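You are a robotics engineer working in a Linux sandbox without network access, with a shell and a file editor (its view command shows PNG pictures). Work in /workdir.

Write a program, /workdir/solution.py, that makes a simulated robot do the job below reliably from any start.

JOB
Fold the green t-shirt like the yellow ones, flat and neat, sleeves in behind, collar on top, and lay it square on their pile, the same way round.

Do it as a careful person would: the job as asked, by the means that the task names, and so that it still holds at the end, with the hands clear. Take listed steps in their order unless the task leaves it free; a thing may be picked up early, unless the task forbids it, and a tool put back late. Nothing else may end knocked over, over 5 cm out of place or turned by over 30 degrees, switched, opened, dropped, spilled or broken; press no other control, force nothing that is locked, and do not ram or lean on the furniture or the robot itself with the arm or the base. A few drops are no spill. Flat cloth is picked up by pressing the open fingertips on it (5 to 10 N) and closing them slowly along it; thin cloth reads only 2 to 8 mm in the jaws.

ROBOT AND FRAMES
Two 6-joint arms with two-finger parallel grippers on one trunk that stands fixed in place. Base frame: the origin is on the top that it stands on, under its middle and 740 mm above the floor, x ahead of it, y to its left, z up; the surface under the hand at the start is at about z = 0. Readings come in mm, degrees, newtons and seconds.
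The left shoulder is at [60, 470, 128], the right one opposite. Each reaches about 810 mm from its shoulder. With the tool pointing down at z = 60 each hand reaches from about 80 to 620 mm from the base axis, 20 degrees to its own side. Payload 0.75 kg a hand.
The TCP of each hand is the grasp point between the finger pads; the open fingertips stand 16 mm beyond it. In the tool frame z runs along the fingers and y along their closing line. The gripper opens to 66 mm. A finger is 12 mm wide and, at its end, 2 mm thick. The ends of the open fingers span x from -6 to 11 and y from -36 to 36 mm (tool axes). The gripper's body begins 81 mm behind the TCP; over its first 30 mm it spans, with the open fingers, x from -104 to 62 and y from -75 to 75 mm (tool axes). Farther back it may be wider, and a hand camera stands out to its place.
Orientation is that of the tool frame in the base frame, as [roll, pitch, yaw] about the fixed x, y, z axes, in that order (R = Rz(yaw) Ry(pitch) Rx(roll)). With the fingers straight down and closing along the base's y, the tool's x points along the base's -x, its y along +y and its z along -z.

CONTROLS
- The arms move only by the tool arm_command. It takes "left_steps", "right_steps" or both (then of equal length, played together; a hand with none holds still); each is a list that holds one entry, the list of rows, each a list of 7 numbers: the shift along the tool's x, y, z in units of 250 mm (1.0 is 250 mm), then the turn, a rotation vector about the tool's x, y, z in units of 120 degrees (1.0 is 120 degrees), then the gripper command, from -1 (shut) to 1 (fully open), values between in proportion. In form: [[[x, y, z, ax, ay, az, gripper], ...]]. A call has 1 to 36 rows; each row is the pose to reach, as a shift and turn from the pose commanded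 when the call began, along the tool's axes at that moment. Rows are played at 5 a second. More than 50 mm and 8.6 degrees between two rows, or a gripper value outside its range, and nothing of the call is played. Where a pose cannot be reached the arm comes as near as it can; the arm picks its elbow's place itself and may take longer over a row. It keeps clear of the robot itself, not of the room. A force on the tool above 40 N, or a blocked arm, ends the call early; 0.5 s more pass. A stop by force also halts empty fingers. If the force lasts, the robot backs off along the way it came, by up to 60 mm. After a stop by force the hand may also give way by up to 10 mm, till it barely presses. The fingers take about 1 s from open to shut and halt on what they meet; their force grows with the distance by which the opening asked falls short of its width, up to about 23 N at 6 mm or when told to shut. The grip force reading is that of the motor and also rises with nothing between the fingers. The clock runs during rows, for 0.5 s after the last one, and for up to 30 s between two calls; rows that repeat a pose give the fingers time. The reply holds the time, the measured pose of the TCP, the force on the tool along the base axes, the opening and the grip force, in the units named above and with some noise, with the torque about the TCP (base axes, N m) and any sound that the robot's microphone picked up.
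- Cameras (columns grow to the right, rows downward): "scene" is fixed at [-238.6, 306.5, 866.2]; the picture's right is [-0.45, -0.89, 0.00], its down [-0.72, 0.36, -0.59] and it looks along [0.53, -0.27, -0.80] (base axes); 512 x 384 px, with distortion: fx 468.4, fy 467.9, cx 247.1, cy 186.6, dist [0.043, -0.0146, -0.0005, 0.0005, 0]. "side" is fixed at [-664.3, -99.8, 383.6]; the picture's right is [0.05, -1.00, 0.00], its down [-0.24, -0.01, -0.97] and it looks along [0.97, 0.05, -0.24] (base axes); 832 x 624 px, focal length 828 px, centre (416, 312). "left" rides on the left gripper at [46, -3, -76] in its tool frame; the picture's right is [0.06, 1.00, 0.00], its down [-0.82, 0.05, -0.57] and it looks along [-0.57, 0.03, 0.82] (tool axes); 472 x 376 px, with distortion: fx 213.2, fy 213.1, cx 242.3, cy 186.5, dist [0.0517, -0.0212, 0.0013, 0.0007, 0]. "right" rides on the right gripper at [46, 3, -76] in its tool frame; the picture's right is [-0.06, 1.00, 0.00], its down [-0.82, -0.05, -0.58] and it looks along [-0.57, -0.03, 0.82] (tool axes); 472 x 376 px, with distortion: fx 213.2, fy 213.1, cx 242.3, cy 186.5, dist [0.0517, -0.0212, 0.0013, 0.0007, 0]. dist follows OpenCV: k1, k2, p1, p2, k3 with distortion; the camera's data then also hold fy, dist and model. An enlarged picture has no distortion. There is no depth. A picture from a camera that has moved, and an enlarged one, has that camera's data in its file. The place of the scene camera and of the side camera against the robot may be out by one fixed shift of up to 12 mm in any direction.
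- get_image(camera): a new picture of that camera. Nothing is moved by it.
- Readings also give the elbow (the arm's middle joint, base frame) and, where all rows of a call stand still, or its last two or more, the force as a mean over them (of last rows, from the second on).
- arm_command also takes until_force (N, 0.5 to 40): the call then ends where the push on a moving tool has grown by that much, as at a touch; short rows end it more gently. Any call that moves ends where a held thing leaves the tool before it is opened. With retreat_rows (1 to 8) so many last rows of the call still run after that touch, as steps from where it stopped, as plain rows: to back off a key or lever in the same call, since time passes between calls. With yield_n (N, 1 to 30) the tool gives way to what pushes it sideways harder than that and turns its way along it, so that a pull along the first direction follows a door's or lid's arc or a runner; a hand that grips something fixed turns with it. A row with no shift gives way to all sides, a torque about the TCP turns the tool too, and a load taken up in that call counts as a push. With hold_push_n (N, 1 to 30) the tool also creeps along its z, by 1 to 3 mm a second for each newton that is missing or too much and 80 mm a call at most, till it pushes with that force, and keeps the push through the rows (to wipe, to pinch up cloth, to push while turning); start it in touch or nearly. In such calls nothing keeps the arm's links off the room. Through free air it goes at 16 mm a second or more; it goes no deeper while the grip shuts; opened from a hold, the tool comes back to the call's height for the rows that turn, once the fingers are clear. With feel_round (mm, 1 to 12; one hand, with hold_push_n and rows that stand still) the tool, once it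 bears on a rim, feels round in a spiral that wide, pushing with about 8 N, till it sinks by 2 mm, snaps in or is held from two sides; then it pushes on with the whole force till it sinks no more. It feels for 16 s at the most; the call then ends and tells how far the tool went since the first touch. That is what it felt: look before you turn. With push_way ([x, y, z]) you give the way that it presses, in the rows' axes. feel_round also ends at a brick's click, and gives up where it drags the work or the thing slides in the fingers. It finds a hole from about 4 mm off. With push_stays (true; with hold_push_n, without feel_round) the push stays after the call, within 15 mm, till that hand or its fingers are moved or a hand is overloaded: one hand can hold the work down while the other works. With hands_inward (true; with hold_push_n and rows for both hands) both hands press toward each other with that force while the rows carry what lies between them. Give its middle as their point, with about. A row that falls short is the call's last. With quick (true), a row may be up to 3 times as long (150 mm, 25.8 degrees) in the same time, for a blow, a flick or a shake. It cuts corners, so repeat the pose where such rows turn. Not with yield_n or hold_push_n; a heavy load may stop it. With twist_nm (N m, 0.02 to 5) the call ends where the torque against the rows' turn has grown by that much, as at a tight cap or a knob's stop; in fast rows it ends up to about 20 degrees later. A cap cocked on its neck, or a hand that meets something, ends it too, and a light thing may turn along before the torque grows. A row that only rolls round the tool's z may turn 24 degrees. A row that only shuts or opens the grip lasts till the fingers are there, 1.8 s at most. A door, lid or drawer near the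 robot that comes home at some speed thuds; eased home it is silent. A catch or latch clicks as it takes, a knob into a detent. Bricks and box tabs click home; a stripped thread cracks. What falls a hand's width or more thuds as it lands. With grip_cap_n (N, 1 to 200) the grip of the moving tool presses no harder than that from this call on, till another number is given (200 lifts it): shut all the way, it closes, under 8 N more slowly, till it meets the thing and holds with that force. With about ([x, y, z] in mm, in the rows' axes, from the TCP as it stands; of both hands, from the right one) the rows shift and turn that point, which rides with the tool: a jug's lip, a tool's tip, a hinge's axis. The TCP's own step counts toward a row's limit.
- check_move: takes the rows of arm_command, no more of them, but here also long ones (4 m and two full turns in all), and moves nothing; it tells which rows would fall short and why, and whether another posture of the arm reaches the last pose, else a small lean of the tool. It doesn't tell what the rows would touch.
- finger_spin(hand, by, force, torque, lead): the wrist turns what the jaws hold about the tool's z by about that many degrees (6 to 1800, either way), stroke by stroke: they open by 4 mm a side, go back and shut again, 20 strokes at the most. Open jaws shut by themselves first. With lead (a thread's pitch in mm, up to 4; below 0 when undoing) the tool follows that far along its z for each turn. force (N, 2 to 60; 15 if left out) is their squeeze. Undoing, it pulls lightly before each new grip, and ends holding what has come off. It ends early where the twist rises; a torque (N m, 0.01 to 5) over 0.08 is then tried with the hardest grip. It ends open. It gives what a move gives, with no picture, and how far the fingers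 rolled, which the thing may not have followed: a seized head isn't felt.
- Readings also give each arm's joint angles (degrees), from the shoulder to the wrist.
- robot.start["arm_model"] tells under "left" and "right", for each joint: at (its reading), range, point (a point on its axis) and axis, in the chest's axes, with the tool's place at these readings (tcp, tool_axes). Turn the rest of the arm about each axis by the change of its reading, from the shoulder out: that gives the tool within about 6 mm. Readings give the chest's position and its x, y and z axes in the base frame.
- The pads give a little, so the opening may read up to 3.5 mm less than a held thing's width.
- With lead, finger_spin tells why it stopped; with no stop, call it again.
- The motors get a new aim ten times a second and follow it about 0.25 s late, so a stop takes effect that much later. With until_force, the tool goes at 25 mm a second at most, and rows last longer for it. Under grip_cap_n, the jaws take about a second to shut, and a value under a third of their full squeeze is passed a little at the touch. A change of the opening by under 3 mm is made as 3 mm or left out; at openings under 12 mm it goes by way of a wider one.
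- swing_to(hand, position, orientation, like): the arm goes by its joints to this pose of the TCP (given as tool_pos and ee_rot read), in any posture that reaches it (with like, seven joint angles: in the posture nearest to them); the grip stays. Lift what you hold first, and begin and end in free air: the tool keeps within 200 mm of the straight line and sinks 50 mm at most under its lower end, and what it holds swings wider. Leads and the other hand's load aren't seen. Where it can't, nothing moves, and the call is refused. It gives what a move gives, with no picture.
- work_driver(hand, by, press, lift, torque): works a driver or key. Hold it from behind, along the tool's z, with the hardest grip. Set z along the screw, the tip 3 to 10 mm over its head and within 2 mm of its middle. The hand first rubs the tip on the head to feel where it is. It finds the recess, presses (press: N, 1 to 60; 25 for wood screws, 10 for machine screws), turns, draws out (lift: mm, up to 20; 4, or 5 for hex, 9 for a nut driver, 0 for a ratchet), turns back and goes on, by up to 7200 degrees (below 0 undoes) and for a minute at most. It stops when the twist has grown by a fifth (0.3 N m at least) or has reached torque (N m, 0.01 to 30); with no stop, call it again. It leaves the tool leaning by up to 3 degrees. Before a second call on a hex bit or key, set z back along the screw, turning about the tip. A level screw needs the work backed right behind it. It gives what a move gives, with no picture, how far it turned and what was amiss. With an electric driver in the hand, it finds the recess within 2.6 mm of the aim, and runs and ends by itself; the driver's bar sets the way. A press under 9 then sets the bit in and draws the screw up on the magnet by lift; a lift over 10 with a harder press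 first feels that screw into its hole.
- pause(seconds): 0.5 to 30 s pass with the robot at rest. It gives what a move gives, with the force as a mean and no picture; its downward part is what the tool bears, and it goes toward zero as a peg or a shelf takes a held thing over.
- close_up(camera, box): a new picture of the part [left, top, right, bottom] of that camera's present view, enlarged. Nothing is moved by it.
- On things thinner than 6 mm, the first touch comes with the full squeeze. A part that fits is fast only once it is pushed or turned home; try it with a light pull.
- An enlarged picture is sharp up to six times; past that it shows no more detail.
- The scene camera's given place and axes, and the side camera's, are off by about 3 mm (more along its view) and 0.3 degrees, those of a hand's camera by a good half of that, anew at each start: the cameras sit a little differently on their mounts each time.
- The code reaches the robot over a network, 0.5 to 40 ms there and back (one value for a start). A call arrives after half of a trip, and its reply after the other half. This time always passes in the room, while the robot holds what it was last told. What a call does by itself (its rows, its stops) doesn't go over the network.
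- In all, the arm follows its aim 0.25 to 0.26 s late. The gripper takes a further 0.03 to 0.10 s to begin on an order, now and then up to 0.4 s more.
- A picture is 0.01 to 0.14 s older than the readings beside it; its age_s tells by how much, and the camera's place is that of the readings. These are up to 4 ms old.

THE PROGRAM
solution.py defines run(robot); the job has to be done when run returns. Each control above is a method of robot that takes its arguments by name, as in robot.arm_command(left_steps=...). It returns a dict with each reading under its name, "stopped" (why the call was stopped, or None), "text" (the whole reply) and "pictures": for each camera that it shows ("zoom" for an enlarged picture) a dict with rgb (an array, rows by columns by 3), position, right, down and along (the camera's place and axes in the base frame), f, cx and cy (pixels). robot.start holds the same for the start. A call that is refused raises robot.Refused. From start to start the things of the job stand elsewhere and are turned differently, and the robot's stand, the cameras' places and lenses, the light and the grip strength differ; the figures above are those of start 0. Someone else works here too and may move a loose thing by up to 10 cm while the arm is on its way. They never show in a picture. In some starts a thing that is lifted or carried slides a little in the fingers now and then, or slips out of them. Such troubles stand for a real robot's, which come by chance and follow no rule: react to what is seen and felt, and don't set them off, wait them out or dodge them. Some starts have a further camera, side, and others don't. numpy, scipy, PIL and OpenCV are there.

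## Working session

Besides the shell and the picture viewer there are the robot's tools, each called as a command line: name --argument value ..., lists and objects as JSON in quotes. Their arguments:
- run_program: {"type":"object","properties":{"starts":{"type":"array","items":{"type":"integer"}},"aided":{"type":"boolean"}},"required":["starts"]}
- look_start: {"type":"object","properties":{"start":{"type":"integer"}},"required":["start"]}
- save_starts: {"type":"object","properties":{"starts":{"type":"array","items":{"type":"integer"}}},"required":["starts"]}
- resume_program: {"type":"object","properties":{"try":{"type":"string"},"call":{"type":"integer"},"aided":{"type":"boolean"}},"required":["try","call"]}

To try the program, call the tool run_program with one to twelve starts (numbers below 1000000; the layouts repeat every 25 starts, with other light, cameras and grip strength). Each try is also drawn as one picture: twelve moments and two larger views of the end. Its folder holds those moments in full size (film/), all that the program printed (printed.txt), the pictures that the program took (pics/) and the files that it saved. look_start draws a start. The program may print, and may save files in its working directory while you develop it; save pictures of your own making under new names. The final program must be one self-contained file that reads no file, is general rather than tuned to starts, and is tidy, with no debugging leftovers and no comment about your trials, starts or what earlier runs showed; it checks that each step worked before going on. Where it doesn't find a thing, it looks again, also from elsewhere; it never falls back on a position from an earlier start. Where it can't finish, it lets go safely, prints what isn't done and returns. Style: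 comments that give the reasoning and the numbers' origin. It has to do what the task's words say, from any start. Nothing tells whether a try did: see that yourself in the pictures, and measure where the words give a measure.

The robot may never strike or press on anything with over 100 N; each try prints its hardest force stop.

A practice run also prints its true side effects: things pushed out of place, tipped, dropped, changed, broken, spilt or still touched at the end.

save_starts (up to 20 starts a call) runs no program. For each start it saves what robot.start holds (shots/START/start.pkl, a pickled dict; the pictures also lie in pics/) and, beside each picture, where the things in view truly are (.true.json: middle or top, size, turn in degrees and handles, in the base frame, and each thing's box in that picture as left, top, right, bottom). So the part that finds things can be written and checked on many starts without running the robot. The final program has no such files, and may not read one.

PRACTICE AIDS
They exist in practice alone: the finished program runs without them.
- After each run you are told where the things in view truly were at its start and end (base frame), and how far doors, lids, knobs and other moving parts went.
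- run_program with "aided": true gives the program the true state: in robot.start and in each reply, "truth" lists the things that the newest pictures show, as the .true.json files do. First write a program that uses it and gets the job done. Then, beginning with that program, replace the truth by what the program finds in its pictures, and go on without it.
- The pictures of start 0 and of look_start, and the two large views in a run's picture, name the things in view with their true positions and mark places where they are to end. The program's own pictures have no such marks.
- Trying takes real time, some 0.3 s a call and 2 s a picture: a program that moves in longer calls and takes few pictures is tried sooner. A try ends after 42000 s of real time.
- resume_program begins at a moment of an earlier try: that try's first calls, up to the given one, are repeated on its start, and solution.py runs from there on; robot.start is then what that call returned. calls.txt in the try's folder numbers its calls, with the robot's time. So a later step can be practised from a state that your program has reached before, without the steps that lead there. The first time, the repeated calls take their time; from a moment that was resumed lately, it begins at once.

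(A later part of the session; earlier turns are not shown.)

```bash
cd /workdir; cat src/d_view.py src/e_see.py
```

```text
# ------------------------------------------------------------------- cameras
class View:
    """One picture and the place of its camera."""

    def __init__(self, camera, picture, reading):
        self.camera, self.rgb = camera, picture['rgb']
        self.focal = np.array([picture['f'], picture.get('fy') or picture['f']], float)
        self.centre = np.array([picture['cx'], picture['cy']], float)
        self.dist = np.array(np.zeros(5) if picture.get('dist') is None else picture['dist'], float)
        self.given = (np.array(picture['position'], float),
                      np.array([picture[k] for k in ('right', 'down', 'along')], float).T)
        self.pos, self.axes = self.given
        self.clear = np.ones(self.rgb.shape[:2], np.uint8)
        if camera in HANDS:
            self.joints = joint_angles(camera, reading)
            tcp, tool = forward(camera, self.joints)
            self.mount = tool.T @ (self.pos - tcp), tool.T @ self.axes
            self.hide_fingers(reading[camera + '_gripper_width'])

    def hide_fingers(self, opening):
        """Blank the hand's own fingers: two wedges from the fingertips to the picture's rim."""
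        rows, cols = self.clear.shape
        offset, axes = self.mount
        for side in (-1, 1):
            tip = (np.array([0, side * (opening / 2 - 7), 16]) - offset) @ axes
            u, v = tip[:2] / tip[2] * self.focal + self.centre - (0, 26)
            inner = u + side * 0.3 * (rows - v) * (opening > 15)
            wedge = [(u, v), (u + side * cols, v + 10), (u + side * cols, rows), (inner, rows)]
            cv2.fillPoly(self.clear, [np.int32(wedge)], 0)

    def correct(self, error):
        """Place the camera by its error: turn (3), shift (3) and the arm's joint offsets (6)."""
        pos, axes = self.given
        if self.camera in HANDS:
            tcp, tool = forward(self.camera, self.joints + error[6:])
            pos, axes = tcp + tool @ self.mount[0], tool @ self.mount[1]
        self.pos = pos + axes @ error[3:6]
        self.axes = axes @ turned(np.eye(3), error[:3])

    def pixels(self, points):
        """Where points show in the picture; far outside it for those that are not in view."""
        p = ((points - self.pos) @ self.axes).astype(np.float32)
        depth = np.maximum(p[..., 2], 1)
        x, y = p[..., 0] / depth, p[..., 1] / depth
        r2 = np.minimum(x * x + y * y, 9)
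        k1, k2, p1, p2, k3 = self.dist.astype(np.float32)
        gain = 1 + r2 * (k1 + r2 * (k2 + r2 * k3))
        uv = np.stack([x * gain + 2 * p1 * x * y + p2 * (r2 + 2 * x * x),
                       y * gain + 2 * p2 * x * y + p1 * (r2 + 2 * y * y)], -1)
        uv = (uv * self.focal + self.centre).astype(np.float32)
        uv[(p[..., 2] < 1) | (r2 > 2.6)] = -1000    # beyond the corners the lens model folds back
        return uv

    def rays(self, uv):
        """Unit rays through pixels, in the camera's own axes."""
        matrix = np.array([[self.focal[0], 0, self.centre[0]],
                           [0, self.focal[1], self.centre[1]], [0, 0, 1]])
        xy = cv2.undistortPoints(np.float64(uv).reshape(-1, 1, 2), matrix, self.dist).reshape(-1, 2)
        ray = np.c_[xy, np.ones(len(xy))]
        return ray / norm(ray)[:, None]

    def sample(self, points):
        """The colours at a grid of points, and which of these points are in the clear picture."""
        uv = self.pixels(points)
        rgb = cv2.remap(self.rgb, uv, None, cv2.INTER_LINEAR, borderMode=cv2.BORDER_REPLICATE)
        return rgb.astype(np.float32), cv2.remap(self.clear, uv, None, cv2.INTER_NEAREST) > 0


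def plane(xs, ys, zs):
    """A grid of points; one of the three coordinates is a single number."""
    return np.stack(np.meshgrid(xs, ys, zs, indexing='ij'), -1).squeeze().astype(np.float32)


def landmarks(view, grid):
    """SIFT features of a view that is first flattened on a plane, so that all views look alike."""
    rgb, seen = view.sample(grid)
    seen = cv2.erode(np.uint8(seen & (rgb.max(-1) > 40)), np.ones((7, 7), np.uint8))
    # Blue shows wood grain and mortar best; the logarithm evens out the cameras' brightness.
    grey = np.uint8(np.clip(70 * np.log(rgb @ np.float32([.15, .3, .75]) + 10) - 140, 0, 255))
    keys, looks = cv2.SIFT_create(600, contrastThreshold=0.008).detectAndCompute(grey, seen)
    if len(keys) < 3:
        return None
    spots = np.float32([k.pt for k in keys])[:, None]
    points = cv2.remap(grid, spots, None, cv2.INTER_LINEAR)[:, 0]
    return points, view.rays(view.pixels(points)), looks


def matches(views, grid, gate):
    """Pairs of like features at most gate apart on the plane: view, view, ray, ray in each row."""
    marks = [(i, m) for i, m in enumerate(landmarks(v, grid) for v in views) if m]
    found = [np.zeros((0, 8))]
    for n, (i, (points_i, rays_i, looks_i)) in enumerate(marks):
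        for j, (points_j, rays_j, looks_j) in marks[:n]:
            unlike = (looks_i ** 2).sum(1)[:, None] + (looks_j ** 2).sum(1) - 2 * looks_i @ looks_j.T
            apart = (points_i ** 2).sum(1)[:, None] + (points_j ** 2).sum(1) - 2 * points_i @ points_j.T
            unlike[apart > gate ** 2] = 1e6
            best = unlike.argmin(1)
            first, second = np.partition(unlike, 1, axis=1)[:, :2].T
            # Lowe's ratio test (0.7, squared), and each must be the other's best match.
            ok = (first < 0.5 * second) & (first < 220 ** 2)
            ok &= unlike.argmin(0)[best] == np.arange(len(best))
            found.append(np.c_[np.tile((i, j), (ok.sum(), 1)), rays_i[ok], rays_j[best[ok]]])
    return np.vstack(found)


def calibrate(views, wall):
    """Find each camera's error (see View.correct) by making all views agree with each other.

    The hands' cameras are turned by degrees against their readings, which is centimetres on the
    table. A constant offset in each joint explains that, and it tells where the fingers truly are.
    """
    cameras = sorted({v.camera for v in views})
    # Spreads to be expected: mounts as the robot's data give them, joints as far as they are off.
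    hand = [.2] * 3 + [1.5] * 3 + [1.2, .7, .7, 3, 3, 4]
    fixed = [.25] * 3 + [5.] * 3
    spreads = [hand if c in HANDS else fixed for c in cameras]
    cuts, spread = np.cumsum([len(s) for s in spreads]), np.r_[np.concatenate(spreads), 30.]

    def apply(x):
        errors = dict(zip(cameras, np.split(x, cuts)))
        for view in views:
            view.correct(errors[view.camera])
        return errors

    def misfit(x, pairs, on_wall):
        """How far, as an angle in hand-camera pixels, the two rays of each pair miss each other."""
        apply(x)
        pos, axes = np.array([v.pos for v in views]), np.array([v.axes for v in views])
        i, j = pairs[:, :2].astype(int).T
        a = np.einsum('nij,nj->ni', axes[i], pairs[:, 2:5])
        b = np.einsum('nij,nj->ni', axes[j], pairs[:, 5:8])
        base = pos[j] - pos[i]
        skew = (base * np.cross(a, b)).sum(1) / np.sqrt(
            (np.cross(base, a) ** 2 + np.cross(base, b) ** 2).sum(1) + 1)
        # Features on the wall must also meet in its plane; those on the table may be at any height.
        far_a = (wall + x[-1] - pos[i, 0]) / np.maximum(a[:, 0], .05)
        far_b = (wall + x[-1] - pos[j, 0]) / np.maximum(b[:, 0], .05)
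        gap = (a * far_a[:, None] - b * far_b[:, None] - base)[:, 1:]
        gap *= (2 * np.clip(np.minimum(a[:, 0], b[:, 0]), .3, 1) / (far_a + far_b))[:, None]
        return 213 * np.where(on_wall[:, None], gap, np.c_[skew, 0 * skew])

    x = np.zeros(len(spread))
    # A second round on the corrected views needs only a narrow gate, which keeps like bricks apart.
    for gate, scales in ((110, (20, 20, 10, 10, 5, 5, 3, 3, 2, 2)), (25, (3, 2, 1.5, 1.5, 1, 1))):
        apply(x)
        across = np.arange(-800, 800, 2.5)
        behind = matches(views, plane(wall + x[-1], across, np.arange(0, 600, 2.5)), gate)
        below = matches(views, plane(np.arange(-200, wall, 2.5), across, 10), gate + 15)
        pairs = np.vstack([behind, below])
        on_wall = np.arange(len(pairs)) < len(behind)
        for scale in scales:    # Gauss-Newton; false matches lose weight as the scale narrows
            miss = misfit(x, pairs, on_wall)
            slope = np.stack([(misfit(x + step, pairs, on_wall) - miss).ravel() / 1e-3
                              for step in 1e-3 * np.eye(len(x))], 1)
            weight = np.repeat((1 + (norm(miss) / scale) ** 2) ** -2, 2) / max(scale, 1.5) ** 2
            x -= np.linalg.solve(slope.T @ (slope * weight[:, None]) + np.diag(spread ** -2),
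                                 slope.T @ (weight * miss.ravel()) + x / spread ** 2)
    agreeing = int((norm(misfit(x, pairs, on_wall)) < 1).sum())
    return apply(x), agreeing


# -------------------------------------------------------------------- seeing
CELL = 2.5    # mm; about what a hand camera resolves from 450 mm up
MAP_X, MAP_Y = np.arange(-160, 800, CELL), np.arange(-560, 660, CELL)


def cells(points):
    """Row and column of plane points in a map of the table."""
    return (np.asarray(points, float) - (MAP_X[0], MAP_Y[0])) / CELL


def spots(mask):
    """The plane points of the set cells of a map."""
    return np.argwhere(mask) * CELL + (MAP_X[0], MAP_Y[0])


def lookup(table_map, points):
    return ndimage.map_coordinates(table_map, np.moveaxis(cells(points), -1, 0), order=1, mode='nearest')


def filled(polygon):
    mask = np.zeros((len(MAP_X), len(MAP_Y)), np.uint8)
    cv2.fillPoly(mask, [np.int32(np.round(16 * cells(polygon)[:, ::-1]))], 1, shift=4)
    return mask > 0


def signed_distance(mask):
    """mm to the outline of a mask, below zero inside it."""
    outside, inside = (cv2.distanceTransform(np.uint8(m), cv2.DIST_L2, cv2.DIST_MASK_PRECISE)
                       for m in (~mask, mask))
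    return CELL * np.where(mask, .5 - inside, outside - .5)


def largest(mask, thinnest=3):
    """The largest patch of a mask, without holes and without parts thinner than so many cells."""
    mask = cv2.morphologyEx(np.uint8(mask), cv2.MORPH_OPEN, np.ones((thinnest, thinnest), np.uint8))
    outlines = cv2.findContours(mask, cv2.RETR_EXTERNAL, cv2.CHAIN_APPROX_SIMPLE)[0]
    patch = np.zeros_like(mask)
    if outlines:
        cv2.drawContours(patch, [max(outlines, key=cv2.contourArea)], 0, 1, -1)
    return patch > 0


def tone(rgb):
    """Hue (0 red, 1 yellow), less its rise with brightness. It parts table, wall and yellow shirts."""
    return (rgb[..., 1] - rgb[..., 2]) / np.maximum(rgb[..., 0] - rgb[..., 2], 1) - 0.0016 * rgb[..., 0]


def saturation(rgb):
    return 1 - rgb.min(-1) / np.maximum(rgb.max(-1), 1)


def table_look(view):
    """Tone and saturation of the table in a view: cast and exposure differ from picture to picture."""
    rgb, seen = view.sample(plane(np.arange(-50, 560, 10), np.arange(-400, 400, 10), 0))
    wood = rgb[seen & (saturation(rgb) > .3) & (rgb[..., 0] > np.maximum(rgb[..., 1], 100))]
    # Below the median, since a part of these samples may lie on the yellow shirts.
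    return (np.percentile(tone(wood), 40), np.median(saturation(wood))) if len(wood) > 50 else None


def greenness(rgb, table=None):
    """+1 on the shirt, -1 off it: nothing else on the table is more green than both red and blue."""
    excess = (rgb[..., 1] - np.maximum(rgb[..., 0], rgb[..., 2] + 3)) / (rgb[..., 1] + 10)
    return np.clip(excess / 0.08, -1, 1)


def yellowness(rgb, table):
    """The yellow shirts' tone lies 0.13 to 0.2 above the table's; dark pixels have no sure tone."""
    score = np.clip((tone(rgb) - table[0] - 0.08) / 0.03, -1, 1)
    vivid = (saturation(rgb) > 0.65 * table[1]) & (rgb[..., 0] > np.maximum(rgb[..., 1], 110))
    return np.where(vivid, score, -1)


def paleness(rgb, table):
    """The basket has less than half the table's saturation."""
    return np.where((saturation(rgb) < 0.62 * table[1]) & (rgb[..., 0] >= rgb[..., 1] - 5), 1., -1.)


def bareness(rgb, table):
    """The wall's tone lies 0.12 below the table's, and the wall is darker."""
    return np.clip((tone(rgb) + 0.0016 * (rgb[..., 0] - 200) - table[0] + 0.12) / 0.04, -1, 1)


def fuse(views, measure, height):
    """A map of a measure (-1 to 1) on the level plane at that height; 0 where nothing was seen."""
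    grid = plane(MAP_X, MAP_Y, height)
    total, weights = np.zeros(grid.shape[:2], np.float32), 1e-5
    for view in views:
        table = table_look(view)
        if table is None and measure is not greenness:
            continue
        rgb, seen = view.sample(grid)
        score = measure(rgb, table)
        # The robot is black or dark grey: it hides the table rather than tells about it.
        bright = rgb.max(-1)
        robot = (bright < 30) | ((bright < 110) & (saturation(rgb) < .3)) | (rgb[..., 2] > rgb[..., 1])
        seen &= ~(robot & (score < .5))
        # Near and steep views count most: they are the sharpest and err least with height.
        ray = grid - np.float32(view.pos)
        far2 = (ray * ray).sum(-1)
        weight = seen * (view.focal[0] ** 2 * ray[..., 2] ** 4 / far2 ** 3) ** 1.5
        total, weights = total + weight * score, weights + weight
    return np.float32(total / weights)


def far_edge(views):
    """x of the table's far edge, where the wall begins."""
    profile = fuse(views, bareness, 0)[:, abs(MAP_Y + 80) < 260].mean(1)
    return MAP_X[np.cumsum(profile * (MAP_X > 350)).argmax()]


def shading(view, grid):
    """Fine shading without the overall brightness, and where it is in view."""
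    rgb, seen = view.sample(grid)
    light = np.log(rgb.sum(-1) + 20)
    return cv2.GaussianBlur(light, (0, 0), 1) - cv2.GaussianBlur(light, (0, 0), 4), seen


class Pile:
    """The top yellow shirt: middle, heading of its collar, length, width and the height of its top."""

    def __init__(self, views, known=None):
        self.top = known.top if known else 40.
        self.find_outline(views)
        if known:
            self.heading = known.heading + wrap(self.heading - known.heading, 180)
            return
        steep = [v for v in views if v.camera in HANDS
                 and norm(v.pos[:2] - self.middle) < 1.2 * (v.pos[2] - self.top)]
        self.top = max(np.arange(15., 100, 2), key=lambda z: self.agreement(steep, z))
        self.find_outline(views)
        # The collar is the only marked shading on the shirt.
        marks, count = 0, 1e-3
        for texture, seen in (shading(view, self.grid(self.top)) for view in steep):
            seen = ndimage.binary_erosion(seen, iterations=6, border_value=1)
            marks, count = marks + (abs(texture) * seen).sum(1), count + seen.sum(1)
        ends = np.array_split(marks / count, 3) if steep else [np.zeros(1)] * 3
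        if ends[0].mean() > ends[2].mean():
            self.heading = wrap(self.heading + 180)

    def find_outline(self, views):
        yellow = fuse(views, yellowness, self.top)
        core = largest(cv2.GaussianBlur(yellow, (0, 0), 1) > 0, 15)
        # The core is free of streaks of light grain; the collar's tips lie within 15 mm of it.
        points = spots(largest((yellow > 0) & (signed_distance(core) < 15)))
        if len(points) * CELL ** 2 < 100 ** 2:
            raise Setback('the yellow pile is not in view')
        _, size, turn = cv2.minAreaRect(np.float32(points))
        self.heading = wrap(turn + 90 * (size[1] > size[0]), 180)
        low, high = np.percentile(placed(points, 0, -self.heading), (.3, 99.7), axis=0)
        self.middle = placed((low + high) / 2, 0, self.heading)
        self.length, self.width = high - low + CELL

    def grid(self, height):
        """Points on the shirt, 25 mm in from its edges."""
        half = np.array([self.length, self.width]) / 2 - 25
        grid = plane(np.arange(-half[0], half[0], 1.5), np.arange(-half[1], half[1], 1.5), height)
        grid[..., :2] = placed(grid[..., :2], self.middle, self.heading)
        return grid

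    def agreement(self, views, height):
        """How well the views' shading coincides at that height; it is best at the true top."""
        layers = [np.clip(texture, -.05, .05) * seen
                  for texture, seen in (shading(v, self.grid(height)) for v in views)]
        return (sum(layers) ** 2 - sum(layer ** 2 for layer in layers)).sum() if layers else 0

    def outline(self, margin=0.):
        half = np.array([self.length, self.width]) / 2 + margin
        return placed(half * [(1, 1), (-1, 1), (-1, -1), (1, -1)], self.middle, self.heading)
```

```bash
cd /workdir; cat src/f_room.py src/g_skills.py
```

```text
# ------------------------------------------------------------------ the room
# Balls (x, y, z, radius in the tool frame) that hold fingers, rail, camera, bracket and wrist.
BALLS = np.array([(0, 0, -8, 24), (0, 22, -48, 24), (0, -22, -48, 24), (0, 48, -100, 30),
                  (0, -48, -100, 30), (36, 0, -100, 32), (-40, 0, -100, 32), (-80, 0, -100, 28),
                  (0, 0, -150, 45), (0, 0, -200, 48)], float)
POST, ARM_FOOT, BASKET_RIM = 50., 115., 75.    # radii and a height, as the cameras show them


def body(hand, q):
    """Middles and radii of the balls round a hand and its forearm at the joint angles q."""
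    tcp, axes = forward(hand, q)
    wrist, along = tcp - HAND * axes[:, 2], (rot_z(q[0]) @ rot_y(q[1] + q[2]))[:, 2]
    forearm = wrist - np.outer((60, 120, 180, 240), along)
    return np.vstack([tcp + BALLS[:, :3] @ axes.T, forearm]), np.r_[BALLS[:, 3], [42] * 4]


def gap_between(one, other):
    return (norm(one[0][:, None] - other[0]) - one[1][:, None] - other[1]).min()


class Room:
    """What the shirt and the hands must keep clear of: wall, basket, pile and the robot's feet."""

    def __init__(self, views):
        self.far, self.pile = far_edge(views), Pile(views)
        self.to_basket = np.full((len(MAP_X), len(MAP_Y)), 1000.)
        self.update(views)

    def update(self, views):
        """Find the basket in these views, and map the free part of the table anew."""
        ahead = (abs(MAP_X - (self.far + 150) / 2) < (self.far - 150) / 2)[:, None]
        pale = np.uint8((fuse(views, paleness, BASKET_RIM - 20) > .3) & ahead)
        patch = largest(cv2.morphologyEx(pale, cv2.MORPH_CLOSE, np.ones((9, 9), np.uint8)), 21)
        if patch.any():
            self.to_basket = signed_distance(filled(cv2.convexHull(np.float32(spots(patch)))[:, 0]))
        table = plane(MAP_X, MAP_Y, 0)[..., :2]
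        self.to_pile = signed_distance(filled(self.pile.outline(4)))
        # Behind the robot's post the table may end.
        self.free = np.min([self.to_basket, self.to_pile, self.far - table[..., 0], table[..., 0] + POST,
                            norm(table) - POST] + [norm(table - SHOULDER[h][:2]) - ARM_FOOT for h in HANDS], 0)

    def ground(self, xy):
        """Height of what the cloth lies on at this point."""
        return self.pile.top if lookup(self.to_pile, [xy])[0] < 0 else 0.

    def clearance(self, balls):
        """How far a body keeps off wall, basket and post, and all but its fingers off pile and table."""
        middles, radii = balls
        xy, z = middles[:, :2], middles[:, 2]
        solid = np.min([self.far + 12 - xy[:, 0], np.maximum(lookup(self.to_basket, xy), z - BASKET_RIM),
                        np.maximum(norm(xy) - POST, z - 130)], 0)
        below = np.minimum(np.maximum(lookup(self.to_pile, xy), z - self.pile.top), z)
        return min((solid - radii).min(), (below - radii)[3:].min())

    def place(self, outline, visits, headings):
        """Origin and heading that give an outline the most room, with its visits in reach.

        A visit is a hand, a point in the outline's frame and that hand's reach there.
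        """
        rim = np.vstack([np.linspace(a, b, int(norm(b - a) / 30) + 1, endpoint=False)
                         for a, b in zip(outline, np.roll(outline, -1, 0))])
        cover = np.vstack([rim] + [rim.mean(0) + part * (rim[::2] - rim.mean(0)) for part in (.25, .6)])
        origins = plane(np.arange(150, self.far, 7.5), np.arange(-400, 400, 7.5), 0)[..., :2].reshape(-1, 2)
        options = []
        for turn in headings:
            margins = [lookup(self.free, origins[:, None] + placed(cover, 0, turn)).min(1)]
            for hand, point, reach in visits:
                spot = origins + placed(point, 0, turn)
                # Cloth may brush a thing but a hand must get there: its margins count double.
                margins += [2 * (reach - norm(spot - SHOULDER[hand][:2])), 2 * (self.far - 55 - spot[:, 0]),
                            2 * (lookup(self.to_basket, spot) - 50)]
            score = -special.logsumexp(-np.array(margins) / 10, axis=0)    # a soft minimum
            options.append((score.max(), turn, score.argmax()))
        _, turn, best = max(options)
        return origins[best].astype(float), turn


# -------------------------------------------------------------------- skills
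# Fingertips (x, y, z), yaw and lean of the right hand; the left one mirrors it. The tour shows
# wall and table from varied wrist angles, for the calibration. From the first lookout a hand sees
# the table under it and, between its fingers, the middle; from the second it sees the middle whole.
TOUR = [(380, -170, 190, 45, 0), (330, -130, 160, 75, 20), (190, -210, 280, 140, 0),
        (190, -220, 290, 65, 0), (350, -300, 290, -5, 0), (340, -230, 300, 40, 0)]
LOOKOUTS = [(380, -300, 330, 90, 0), (380, -240, 350, 90, 22)]
CLOTH = 4.       # thickness of the shirt lying flat, back and front together
PRESS = 6.       # the arm gives about 1.5 N a mm, so aiming this far under the cloth presses with 9 N
JAWS = 40.       # opening for a pinch: it takes in a corner and little else


def mirrored(hand, x, y, z, yaw, lean):
    return Pose((x, -y * SIDE[hand], z), -yaw * SIDE[hand], lean)


def green_mask(views, height=CLOTH):
    return largest(fuse(views, greenness, height) > 0)


class Skills:
    """Looking, pinching and letting go."""

    def __init__(self, robot):
        self.robot, self.arms, self.errors = robot, Arms(robot), {}
        self.room, self.views = None, []

    def pictures(self, *cameras):
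        views = []
        for camera in cameras:
            picture = self.robot.get_image(camera=camera)['pictures'][camera]
            views.append(View(camera, picture, self.arms.reading))
            if camera in self.errors:
                views[-1].correct(self.errors[camera])
        return views

    def view_from(self, poses):
        """The still row at the end lets the arms settle: a picture is older than its readings."""
        self.arms.move(poses, poses)
        return self.pictures(*poses)

    def get_bearings(self):
        """Calibrate the hands and their cameras, and find wall, basket and pile."""
        views = []
        for stop in TOUR + LOOKOUTS:
            views += self.view_from({h: mirrored(h, *stop) for h in HANDS})
        views += self.pictures('scene')
        # The wall stands about a finger's width behind the table's edge.
        errors, agreeing = calibrate(views, far_edge(views) + 15)
        if agreeing < 100:
            raise Setback('the cameras do not agree with each other')
        self.errors = errors
        self.arms.offsets = {h: errors[h][6:] for h in HANDS}
        self.room = self.arms.room = Room(views)
        self.views = views

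    def free_hands(self):
        return [h for h in HANDS if self.arms.pose[h].opening > 0]

    def rest(self, *hands):
        """Send hands to their first lookout, rising first so that they brush nothing."""
        up = {h: self.arms.pose[h].moved(z=max(150 - self.arms.pose[h].tip[2], 0)) for h in hands}
        home = {h: mirrored(h, *LOOKOUTS[0]) for h in hands}
        try:
            self.arms.move(up, home)
        except Blocked:    # close together, they draw back one by one before they turn
            for h in reversed(hands):
                back = up[h].moved(-120 * unit(azimuth(h, up[h].tip)))
                self.arms.move({h: back.toward(up[h], .7)}, {h: back}, {h: home[h]})

    def survey(self):
        """Look at the table with the free hands; gives the map of the shirt."""
        hands = self.free_hands()
        self.rest(*hands)
        self.views = self.pictures('scene', *hands)
        self.views += self.view_from({h: mirrored(h, *LOOKOUTS[1]) for h in hands})
        return green_mask(self.views)

    def look_at(self, hand, xy, distance=330.):
        """A picture that has this point amid its clear band, as steep as the arm can make it."""
        yaw = azimuth(hand, xy)
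        for lean in range(0, 60, 5):
            # The camera is 92 mm behind the fingertips and 46 mm beside them; the band
            # above the fingers has its middle 10 degrees ahead of the tool's axis.
            camera = at(xy, 0) - distance * tool_axes(yaw, lean + 10)[:, 2]
            pose = Pose(camera + tool_axes(yaw, lean) @ (-46, 0, 92), yaw, lean)
            if self.arms.joints_for(hand, pose, 0) is not None:
                return self.view_from({hand: pose})
        return []

    def postures(self, hand, tip, yaw, opening, either_way):
        """Poses for the fingertips at tip, as (cost, pose, body), best first.

        The jaws should close across yaw. Leaning about their closing line keeps both tips on the
        cloth and adds reach; turning off yaw does too, and both make room for the other hand.
        """
        found, straight = [], azimuth(hand, tip)
        for turn in range(-180, 180, 15):
            off = wrap(turn, 180 if either_way else 360)
            twist = wrap(yaw + turn - straight)
            for lean in range(0, 60, 10):
                pose = Pose(tip, straight + twist, lean, opening)
                joints = [self.arms.joints_for(hand, pose.moved(z=z), 0) for z in (20, -10)]
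                if abs(twist) < 150 and all(q is not None for q in joints):
                    balls = body(hand, joints[1] + self.arms.offsets[hand])
                    cost = (off / 30) ** 2 + (lean / 25) ** 2 + (twist / 110) ** 2
                    found.append((cost + max(12 - self.room.clearance(balls), 0), pose, balls))
        if not found:
            raise Setback(f'the {hand} hand cannot reach {np.round(tip)}')
        return sorted(found, key=lambda option: option[0])[:40]

    def poses_for(self, aims, opening, either_way=False):
        """The best poses for aims (hand -> tip, yaw) that keep the two hands clear of each other."""
        options = [self.postures(h, *aims[h], opening, either_way) if h in aims
                   else [(0, None, self.arms.body(h))] for h in HANDS]
        pair = min(itertools.product(*options),
                   key=lambda p: p[0][0] + p[1][0] + max(18 - gap_between(p[0][2], p[1][2]), 0))
        return {h: option[1] for h, option in zip(HANDS, pair) if h in aims}

    def pinch(self, finders, opening=None, above=0., either_way=True):
        """Pinch the cloth. A finder (one for each hand) gives a point and a yaw from the shirt's map."""
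        opening = opening or JAWS

        def aim(views):
            mask = green_mask(views)
            if not mask.any():
                raise Setback('the shirt is not in view')
            found = {h: find(mask) for h, find in finders.items()}
            return self.poses_for({h: (at(xy, self.room.ground(xy) + above), yaw)
                                   for h, (xy, yaw) in found.items()}, opening, either_way)

        for harder in (0, 2, 4):
            # A last look from close by sharpens the aim, and shows if the shirt was moved meanwhile.
            planned = aim(self.views)
            close = self.view_from({h: p.moved(-90 * np.tan(np.radians(p.lean)) * unit(p.yaw), 130,
                                               opening=OPEN) for h, p in planned.items()})
            poses = aim(self.views + close)
            if any(norm(poses[h].tip - planned[h].tip) > 45 for h in poses):
                self.survey()
                continue
            self.nip(poses, PRESS + harder)
            finders = {h: find for h, find in finders.items() if not self.arms.holds(h)}
            if not finders:
                self.views += close
                return
            self.release(*finders)
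            self.survey()
        raise Setback('the cloth could not be pinched')

    def nip(self, poses, press):
        """Press the open fingertips on the cloth, shut them along it and lift it a little."""
        arms = self.arms
        arms.move({h: p.moved(z=55) for h, p in poses.items()},
                  {'step': 20, **{h: p.moved(z=16) for h, p in poses.items()}})
        # Friction holds each hand some millimetres off its aim, and will do so again on the way down.
        poses = {h: p.moved(np.clip(p.tip - arms.tip(h), -8, 8)[:2], -2) for h, p in poses.items()}
        arms.move({'step': 9, **poses})
        poses = {h: p.but(tip=at(p.tip, arms.tip(h)[2] - press)) for h, p in poses.items()}
        arms.move(poses, *({h: p.but(opening=p.opening * part) for h, p in poses.items()} for part in (.5, 0)))
        arms.move({'step': 15, **{h: arms.pose[h].moved(z=36) for h in poses}})

    def check_grip(self, *hands):
        for hand in hands:
            if not self.arms.holds(hand):
                raise Setback(f'the {hand} hand has no cloth')

    def release(self, *hands):
        """Open, and rise slowly at first so that the cloth drops off the fingers."""
        opened = {h: self.arms.pose[h].but(opening=max(JAWS, self.arms.pose[h].opening)) for h in hands}
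        self.arms.move(opened, {'step': 20, **{h: p.moved(z=40) for h, p in opened.items()}})
```

```bash
cd /workdir; cat src/h_shirt.py src/i_job.py
```

```text
# ----------------------------------------------------------------- the shirt
# Its own frame: a runs from the hem to the collar, b across. It is laid with the collar to the
# robot's left, so b > 0 is the near side. The outline was measured on the shirt lying flat.
HEM, ARMPIT, CUFF, SLEEVE = np.array([(0., 143.), (285., 143.), (255., 195.), (341., 247.)])
SHOULDER_SEAM, COLLAR_TIP, NAPE = np.array([(400., 143.), (440., 50.), (428., 0.)])
HALF_OUTLINE = np.array([HEM * (1, 0), HEM, ARMPIT, CUFF, SLEEVE, SHOULDER_SEAM, COLLAR_TIP, NAPE])
FAR = np.array([1, -1])    # mirrors a point to the far side
INSET = 15.                # a corner is pinched this far in from its tip
# The points by which a side is held, near side: the left hand has the sleeve, the right one the hem.
HELD = {'left': SLEEVE + INSET * unit(-105), 'right': HEM + INSET * unit(-45)}
OUTWARD = {'left': 75., 'right': 135.}


def along(points, spacing=8.):
    """Evenly spread points on a line through the given ones."""
    return np.vstack([np.linspace(a, b, int(norm(b - a) / spacing) + 1, endpoint=False)
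                      for a, b in zip(points, points[1:])])


def middle_of(mask):
    """A finder: a point well inside the cloth, near its middle. Any yaw will do."""
    depth = -signed_distance(mask)
    inner = spots(depth >= min(depth.max(), 30))
    xy = inner[norm(inner - spots(mask).mean(0)).argmin()]
    return xy, azimuth('left', xy)


def corner_toward(direction, near, radius):
    """A finder for the cloth's outermost corner toward a heading, within radius of a point."""
    def find(mask):
        points = spots(mask)
        close = points[norm(points - near) < radius]
        if len(close) < 30:
            raise Setback('a corner of the shirt is not where it should be')
        reach = close @ unit(direction)
        tip = close[reach.argmax()]
        tip = close[(reach > reach.max() - CELL) & (norm(close - tip) < 12)].mean(0)
        outward = heading(tip - points[norm(points - tip) < 40].mean(0))
        return tip - INSET * unit(outward), outward
    return find


class Lie:
    """How the shirt lies: the origin and heading of its own frame on the table."""

    def __init__(self, origin, turn):
        self.origin, self.turn = origin, turn

    def world(self, points):
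        return placed(points, self.origin, self.turn)

    def own(self, points):
        return placed(points - self.origin, 0, -self.turn)

    def fitted(self, mask, rim):
        """The lie near this one that puts the points rim on the mask's outline, and their misses."""
        distance = signed_distance(mask)

        def misses(x):
            return lookup(distance, placed(rim - rim.mean(0), x[:2], x[2] / 3))

        x = np.r_[self.world(rim.mean(0)), self.turn * 3]    # a degree moves the rim by about 3 mm
        for scale in (25, 4):
            x = optimize.least_squares(misses, x, loss='cauchy', f_scale=scale, diff_step=1e-3).x
        return Lie(placed(-rim.mean(0), x[:2], x[2] / 3), x[2] / 3), misses(x)

    def edges(self, mask, stations):
        """The least and the greatest b of the cloth at each of these values of a."""
        across = np.arange(-300., 300)
        on = lookup(np.float32(mask), self.world(plane(stations, across, 0)[..., :2])) > .5
        return across[on.argmax(1)], across[::-1][on[:, ::-1].argmax(1)]


# ------------------------------------------------------------------- the job
L, R = HANDS
HIGH = 545.        # the shirt hangs free from any of its points
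DIAGONAL = 485.    # sleeve to sleeve is 495 mm, less two insets, plus 20 that friction keeps back
SLANT = 17.
TAPER = 7.         # the folded strip is this much narrower a side at the hem, which is to be hidden
LOOP = 6.          # cloth that the round of a fold takes up


class Folder(Skills):
    """The steps of the job. Each ends in a state that it has checked, or raises Setback."""

    def hang(self):
        """How far the shirt hangs down from the left hand, as the right hand's camera sees it."""
        view, tip = self.pictures(R)[0], self.arms.tip(L)
        grid = plane(0, np.arange(-150, 150, 3), np.arange(-80, tip[2] - 200, 3))
        heights = grid[0, :, 2].copy()
        grid[..., :2] = placed(grid[..., :2], tip[:2], heading(tip - view.pos))
        rgb, seen = view.sample(grid)
        cloth = largest((greenness(rgb) > 0) & seen).any(0)
        # Seen from above, the near side of the bundle seems some 25 mm lower than it is.
        return min(tip[2] - heights[cloth].min() - 25, SLEEVE[1] * 2 + 5) if cloth.any() else 200.

    def trail(self):
        """Let the shirt hang from the left hand, then draw its lowest end out on the table."""
        tail, turn = self.room.place(
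            np.array([(-40, -70), (320, -70), (320, 70), (-40, 70)]),
            [(L, (0, 0), 590), (R, (0, 0), 620), (L, (320, 0), 620)], range(90, 181, 15))
        top = Pose(at(tail - 20 * unit(turn), HIGH), azimuth(L, tail), 0, 0)
        self.arms.move({L: self.arms.pose[L].moved(z=150)}, *[{L: top}] * 3)
        self.check_grip(L)
        hang = self.hang()
        touching = top.but(tip=at(top.tip, min(hang + 20, HIGH)))
        self.arms.move({L: touching}, {'step': 35, L: touching.moved(265 * unit(turn), -175)})
        return hang, tail, turn

    def take_far_corners(self):
        """End with two far-apart corners in the hands.

        Wherever a shirt is held, a corner hangs lowest; from a corner, it is an opposite one.
        """
        mask = self.survey()
        if not mask.any():
            raise Setback('the shirt is not in view')
        # A heap, which covers a quarter of what the flat shirt does, is taken by its upper folds.
        self.pinch({L: middle_of}, OPEN, above=18. * (mask.sum() * CELL ** 2 < 45000))
        for lift in range(4):
            hang, tail, turn = self.trail()
            lowest = corner_toward(turn + 180, tail, 200)
            if lift > 0 and hang > 440:
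                self.views = self.pictures(R)
                return self.pinch({R: lowest})
            held = self.arms.pose[L]
            self.arms.move({L: held.moved(0.2 * held.tip[2] * unit(turn), 50 - held.tip[2])})
            self.release(L)
            self.survey()
            self.pinch({L: lowest})
        raise Setback('no corner of the shirt was found')

    def landing(self, points, height, turn=None):
        """Poses in which both hands can set their cloth down at these points without twisting it."""
        now = self.arms.pose
        if turn is None:
            turn = wrap(heading(points[L] - points[R]) - heading(now[L].tip - now[R].tip))
        return self.poses_for({h: (at(points[h], height), now[h].yaw + turn) for h in HANDS}, 0)

    def carry(self, aims):
        """Take both hands up to the aims, rising first so that the cloth is not dragged over things.

        They turn about their middle, which keeps the cloth spread, and lean to stay clear of each other.
        """
        now, legs = self.arms.pose, []
        spans = np.array([(p[L].tip - p[R].tip)[:2] for p in (now, aims)])
        turn = wrap(heading(spans[1]) - heading(spans[0]))
        for part in np.arange(1, 7) / 6:
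            leg = {h: now[h].toward(aims[h], part) for h in HANDS}
            middle = (leg[L].tip + leg[R].tip)[:2] / 2
            half = unit(heading(spans[0]) + part * turn) * np.interp(part, (0, 1), norm(spans)) / 2
            rise = np.interp(part, (0, .35, 1), (0, .7, 1))
            leg = {h: p.but(tip=at(middle + SIDE[h] * half, max(p.tip[2], rise * aims[h].tip[2])))
                   for h, p in leg.items()}
            legs.append(self.apart(leg))
        self.arms.move(*legs, legs[-1], legs[-1])
        self.check_grip(*HANDS)

    def apart(self, poses):
        """These poses, leant as little as keeps the hands clear of each other."""
        for more in sorted(itertools.product(range(0, 40, 10), repeat=2), key=sum):
            leant = {h: poses[h].but(lean=poses[h].lean + m) for h, m in zip(HANDS, more)}
            if self.arms.gap(leant) > 12:
                return leant
        return poses

    def lay_taut(self):
        """Stretch the shirt between the hands and lay it down moving away from the robot."""
        half = np.array([(0, 250), (-230, 170), (-330, 130)])
        ends = {h: np.array([0, SIDE[h] * DIAGONAL / 2]) for h in HANDS}
        lie = Lie(*self.room.place(
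            np.vstack([half, half[::-1] * FAR]),
            [(L, ends[L], 680), (R, ends[R], 680), (L, (-310, -125), 660), (R, (-320, 130), 680)],
            range(-30, 31, 5)))
        down = self.landing({h: lie.world(ends[h]) for h in HANDS}, 15)

        def short_of(distance, height):
            return {h: p.moved(-distance * unit(lie.turn), height - 15, lean=p.lean * (1 - distance / 400))
                    for h, p in down.items()}

        # The shirt hangs 335 mm deep. The hands keep a little ahead of it, so that it lands taut.
        self.carry(short_of(385, 385))
        self.arms.move({'step': 35, **short_of(130, 190)}, {'step': 35, **down})
        self.check_grip(*HANDS)
        return lie

    def classify(self, lie, mask):
        points = lie.own(spots(mask))
        left, right = (-points[side * points[:, 1] > 105, 0].min(initial=0) for side in (1, -1))
        return left, right

    def take_one_side(self):
        """From far corners to a sleeve in the left hand and the hem corner below it in the right one.

        Laid down by a diagonal, the shirt reaches deepest near the hem's end, with the other
        sleeve's tip; laid down by both sleeves, it reaches as deep at both ends, with the hem.
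        """
        for _ in range(2):
            lie = self.lay_taut()
            self.release(L)
            left, right = self.classify(lie, self.survey())
            near = {h: corner_toward(lie.turn + 180 - 40 * SIDE[h], lie.world((-300, SIDE[h] * 130)), 150)
                    for h in HANDS}
            if max(left, right) < 240:
                break
            if right > left + 45:
                return self.pinch({L: near[R]})
            if left > right + 45:
                self.pinch({L: near[L]})
                continue
            self.release(R)
            self.rest(R)
            sleeve = corner_toward(lie.turn + 80, lie.world((0, DIAGONAL / 2)), 80)
            return self.pinch({L: sleeve, R: near[L]})
        raise Setback('the corners of the shirt could not be told apart')

    def fold_line(self, side):
        """Two points of the outer edge of a side's fold, at the hem and at the shoulder."""
        edge = self.room.pile.width / 2
        return np.array([(0, side * (edge - TAPER)), (SHOULDER_SEAM[0], side * edge)])

    def flap(self, hand, side, line):
        """For a held point: its foot on the fold line, and the step from there out to the point."""
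        point, way = HELD[hand] * (1, side), (line[1] - line[0]) / norm(line[1] - line[0])
        foot = line[0] + (point - line[0]) @ way * way
        return foot, point - foot

    def turn_over(self, lie, side, line, arc, turn=None):
        """Carry a side over its fold line through the points arc, and let go.

        The points are (outward, up) in parts of the flap's width; all lie inside the circle that the
        flap could swing on, so that the shirt under it is not pulled along.
        """
        flaps = {h: self.flap(h, side, line) for h in HANDS}
        down = self.landing({h: lie.world(foot - out * (1 - LOOP / norm(out)))
                             for h, (foot, out) in flaps.items()}, 4 * CLOTH, turn)
        legs = [{h: self.arms.pose[h].toward(down[h], (n + 1) / (len(arc) + 1)).but(
                    tip=at(lie.world(foot + outward * out), 3 * CLOTH + up * norm(out)))
                 for h, (foot, out) in flaps.items()} for n, (outward, up) in enumerate(arc)]
        self.arms.move(*({'step': 28, **leg} for leg in legs + [down]))
        self.check_grip(*HANDS)
        self.release(*HANDS)

    def lay_flat(self):
        """Lay the shirt down flat by one side, and fold that side back before letting go."""
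        edge = self.room.pile.width / 2
        footprint = np.vstack([HALF_OUTLINE[1:], COLLAR_TIP * FAR, self.fold_line(-1)[::-1]])
        visits = [(h, (HELD[h][0], b), 690) for h in HANDS for b in (-edge - 10, HELD[h][1])]
        visits += [(h, (COLLAR_TIP[0] - 25, SIDE[h] * (20 - edge)), 690) for h in HANDS]
        lie = Lie(*self.room.place(footprint, visits, range(85, 131, 5)))
        over = self.landing({h: lie.world((HELD[h][0], -edge)) for h in HANDS}, 60)

        def touching(point, lead):
            """The hands' poses while the shirt meets the table along a line through point."""
            up = unit(90 - SLANT)
            hanging = {h: (point - HELD[h] * FAR) @ up for h in HANDS}
            return {h: over[h].but(tip=at(lie.world(HELD[h] * FAR + (hanging[h] - lead) * up), hanging[h]),
                                   lean=0) for h in HANDS}

        # The near sleeve lands first and is dragged a little, so that it trails and is not tucked under.
        self.carry(touching(SLEEVE + (0, 20), -5))
        self.arms.move({'step': 30, **touching(HEM - (0, 30), 40)})
        self.turn_over(lie, -1, self.fold_line(-1), [(.12, .9), (-.6, .6)], 0)
        return lie

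    def near_side(self, lie):
        return {h: corner_toward(lie.turn + OUTWARD[h], lie.world(HELD[h]), 90) for h in HANDS}

    def inspect_flat(self, lie):
        """Find the shirt's lie from its outline."""
        mask = self.survey()
        rim = along(np.vstack([(0, -60), HALF_OUTLINE[1:], COLLAR_TIP * FAR]))
        lie, misses = lie.fitted(mask, rim)
        self.views += self.look_at(L, lie.world(NAPE - (35, 0)), 230)
        return lie, misses

    def spread(self):
        """End with the shirt flat on its face and its far side folded in."""
        for _ in range(3):
            lie, misses = self.inspect_flat(self.lay_flat())
            if self.lies_well(lie, misses):
                return lie
            # Taken by its near side and laid down again, the shirt is turned over.
            self.pinch(self.near_side(lie))
        raise Setback('the shirt would not lie flat on its face')

    def lies_well(self, lie, misses):
        return True

    def fold_near_side(self, lie):
        self.pinch(self.near_side(lie))
        self.turn_over(lie, 1, self.fold_line(1), [(.6, .55), (0, .8), (-.6, .6)], 0)
        mask = self.survey()
        stations = np.arange(20., SHOULDER_SEAM[0], 10)
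        low, high = lie.edges(mask, stations)
        slope, offset = np.polyfit(stations, (low + high) / 2, 1)
        return Lie(lie.world((0, offset)), lie.turn + np.degrees(np.arctan(slope)))

    def find_pile(self):
        """Look at the pile again from above: it may have been moved."""
        pile = self.room.pile
        views = [view for end in (-1, 1)
                 for view in self.look_at(R, pile.middle + end * 50 * unit(azimuth(R, pile.middle)), 400)]
        self.room.pile = Pile(views + self.pictures('scene'), pile)
        self.room.update([])
        self.rest(R)

    def stack(self, lie):
        """Take the strip by its shoulders, lay its hem half on the pile and the collar half over that."""
        self.find_pile()
        pile = self.room.pile

        def shoulder(hand):
            def find(mask):
                edge = np.median(lie.edges(mask, np.arange(340., 390, 10))[hand == R])
                line = np.c_[np.arange(330., 480), np.full(150, edge + SIDE[hand] * 20)]
                on = lookup(np.float32(mask), lie.world(line)) > .5
                if not on.any():
                    raise Setback('the shoulders of the shirt are not where they should be')
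                return lie.world(line[on][-1] - (12, 0)), lie.turn + 90 * SIDE[hand]
            return find

        self.pinch({h: shoulder(h) for h in HANDS}, either_way=False)
        hang, apart = COLLAR_TIP[0] - 22, norm(self.arms.tip(L) - self.arms.tip(R)) / 2
        collar = Lie(pile.middle + pile.length / 2 * unit(pile.heading), pile.heading)
        down = self.landing({h: collar.world((-22, SIDE[h] * apart)) for h in HANDS}, pile.top + 7 * CLOTH,
                            wrap(pile.heading + 180 - lie.turn))

        def over(distance, height):
            return self.apart({h: p.but(tip=at(collar.world((distance, SIDE[h] * apart)), height))
                               for h, p in down.items()})

        # The strip is peeled up along itself, and then hangs square and free over the pile's far end.
        self.arms.move(self.apart({h: self.arms.pose[h].moved(-110 * unit(lie.turn), 190) for h in HANDS}))
        free = hang + pile.top + 20
        ahead = next((d for d in range(10, -60, -10) if self.arms.gap(over(d, free)) > 0), -60)
        self.carry(over(ahead, free))
        self.arms.move({'step': 25, **over(-85, free - 45)})
        self.arms.move({'step': 28, **over(-pile.length - 10, pile.top + pile.length)})
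        self.arms.move({'step': 28, **over(-.4 * pile.length, pile.top + .62 * pile.length)},
                       {'step': 22, **down})
        self.check_grip(*HANDS)
        self.release(*HANDS)

    def let_go(self):
        """Put whatever is held down on the free table, and take the hands away."""
        arms = self.arms
        shut = [h for h in HANDS if arms.pose[h].opening == 0]
        lifted = [h for h in shut if arms.holds(h) and arms.pose[h].tip[2] > 110][:1]
        with contextlib.suppress(Setback):
            self.release(*(h for h in shut if h not in lifted))
        with contextlib.suppress(Setback):
            self.rest(*self.free_hands())
        for hand in lifted:
            with contextlib.suppress(Setback):
                spot = self.room.place(np.array([(-150, -150), (150, -150), (150, 150), (-150, 150)]),
                                       [(h, (0, 0), 580) for h in HANDS], [0])[0]
                above = Pose(at(spot, 400), azimuth(hand, spot), 0, 0)
                arms.move({hand: above}, {hand: above.but(tip=at(spot, 70))})
            with contextlib.suppress(Setback):
                self.release(hand)
                self.rest(hand)


def run(robot):
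    folder = Folder(robot)
    folder.get_bearings()
    for attempt in range(ATTEMPTS):
        try:
            folder.take_far_corners()
            folder.take_one_side()
            folder.stack(folder.fold_near_side(folder.spread()))
            folder.survey()
            return
        except Setback as setback:
            print(f'Setback: {setback}')
            folder.let_go()


ATTEMPTS = 2
```

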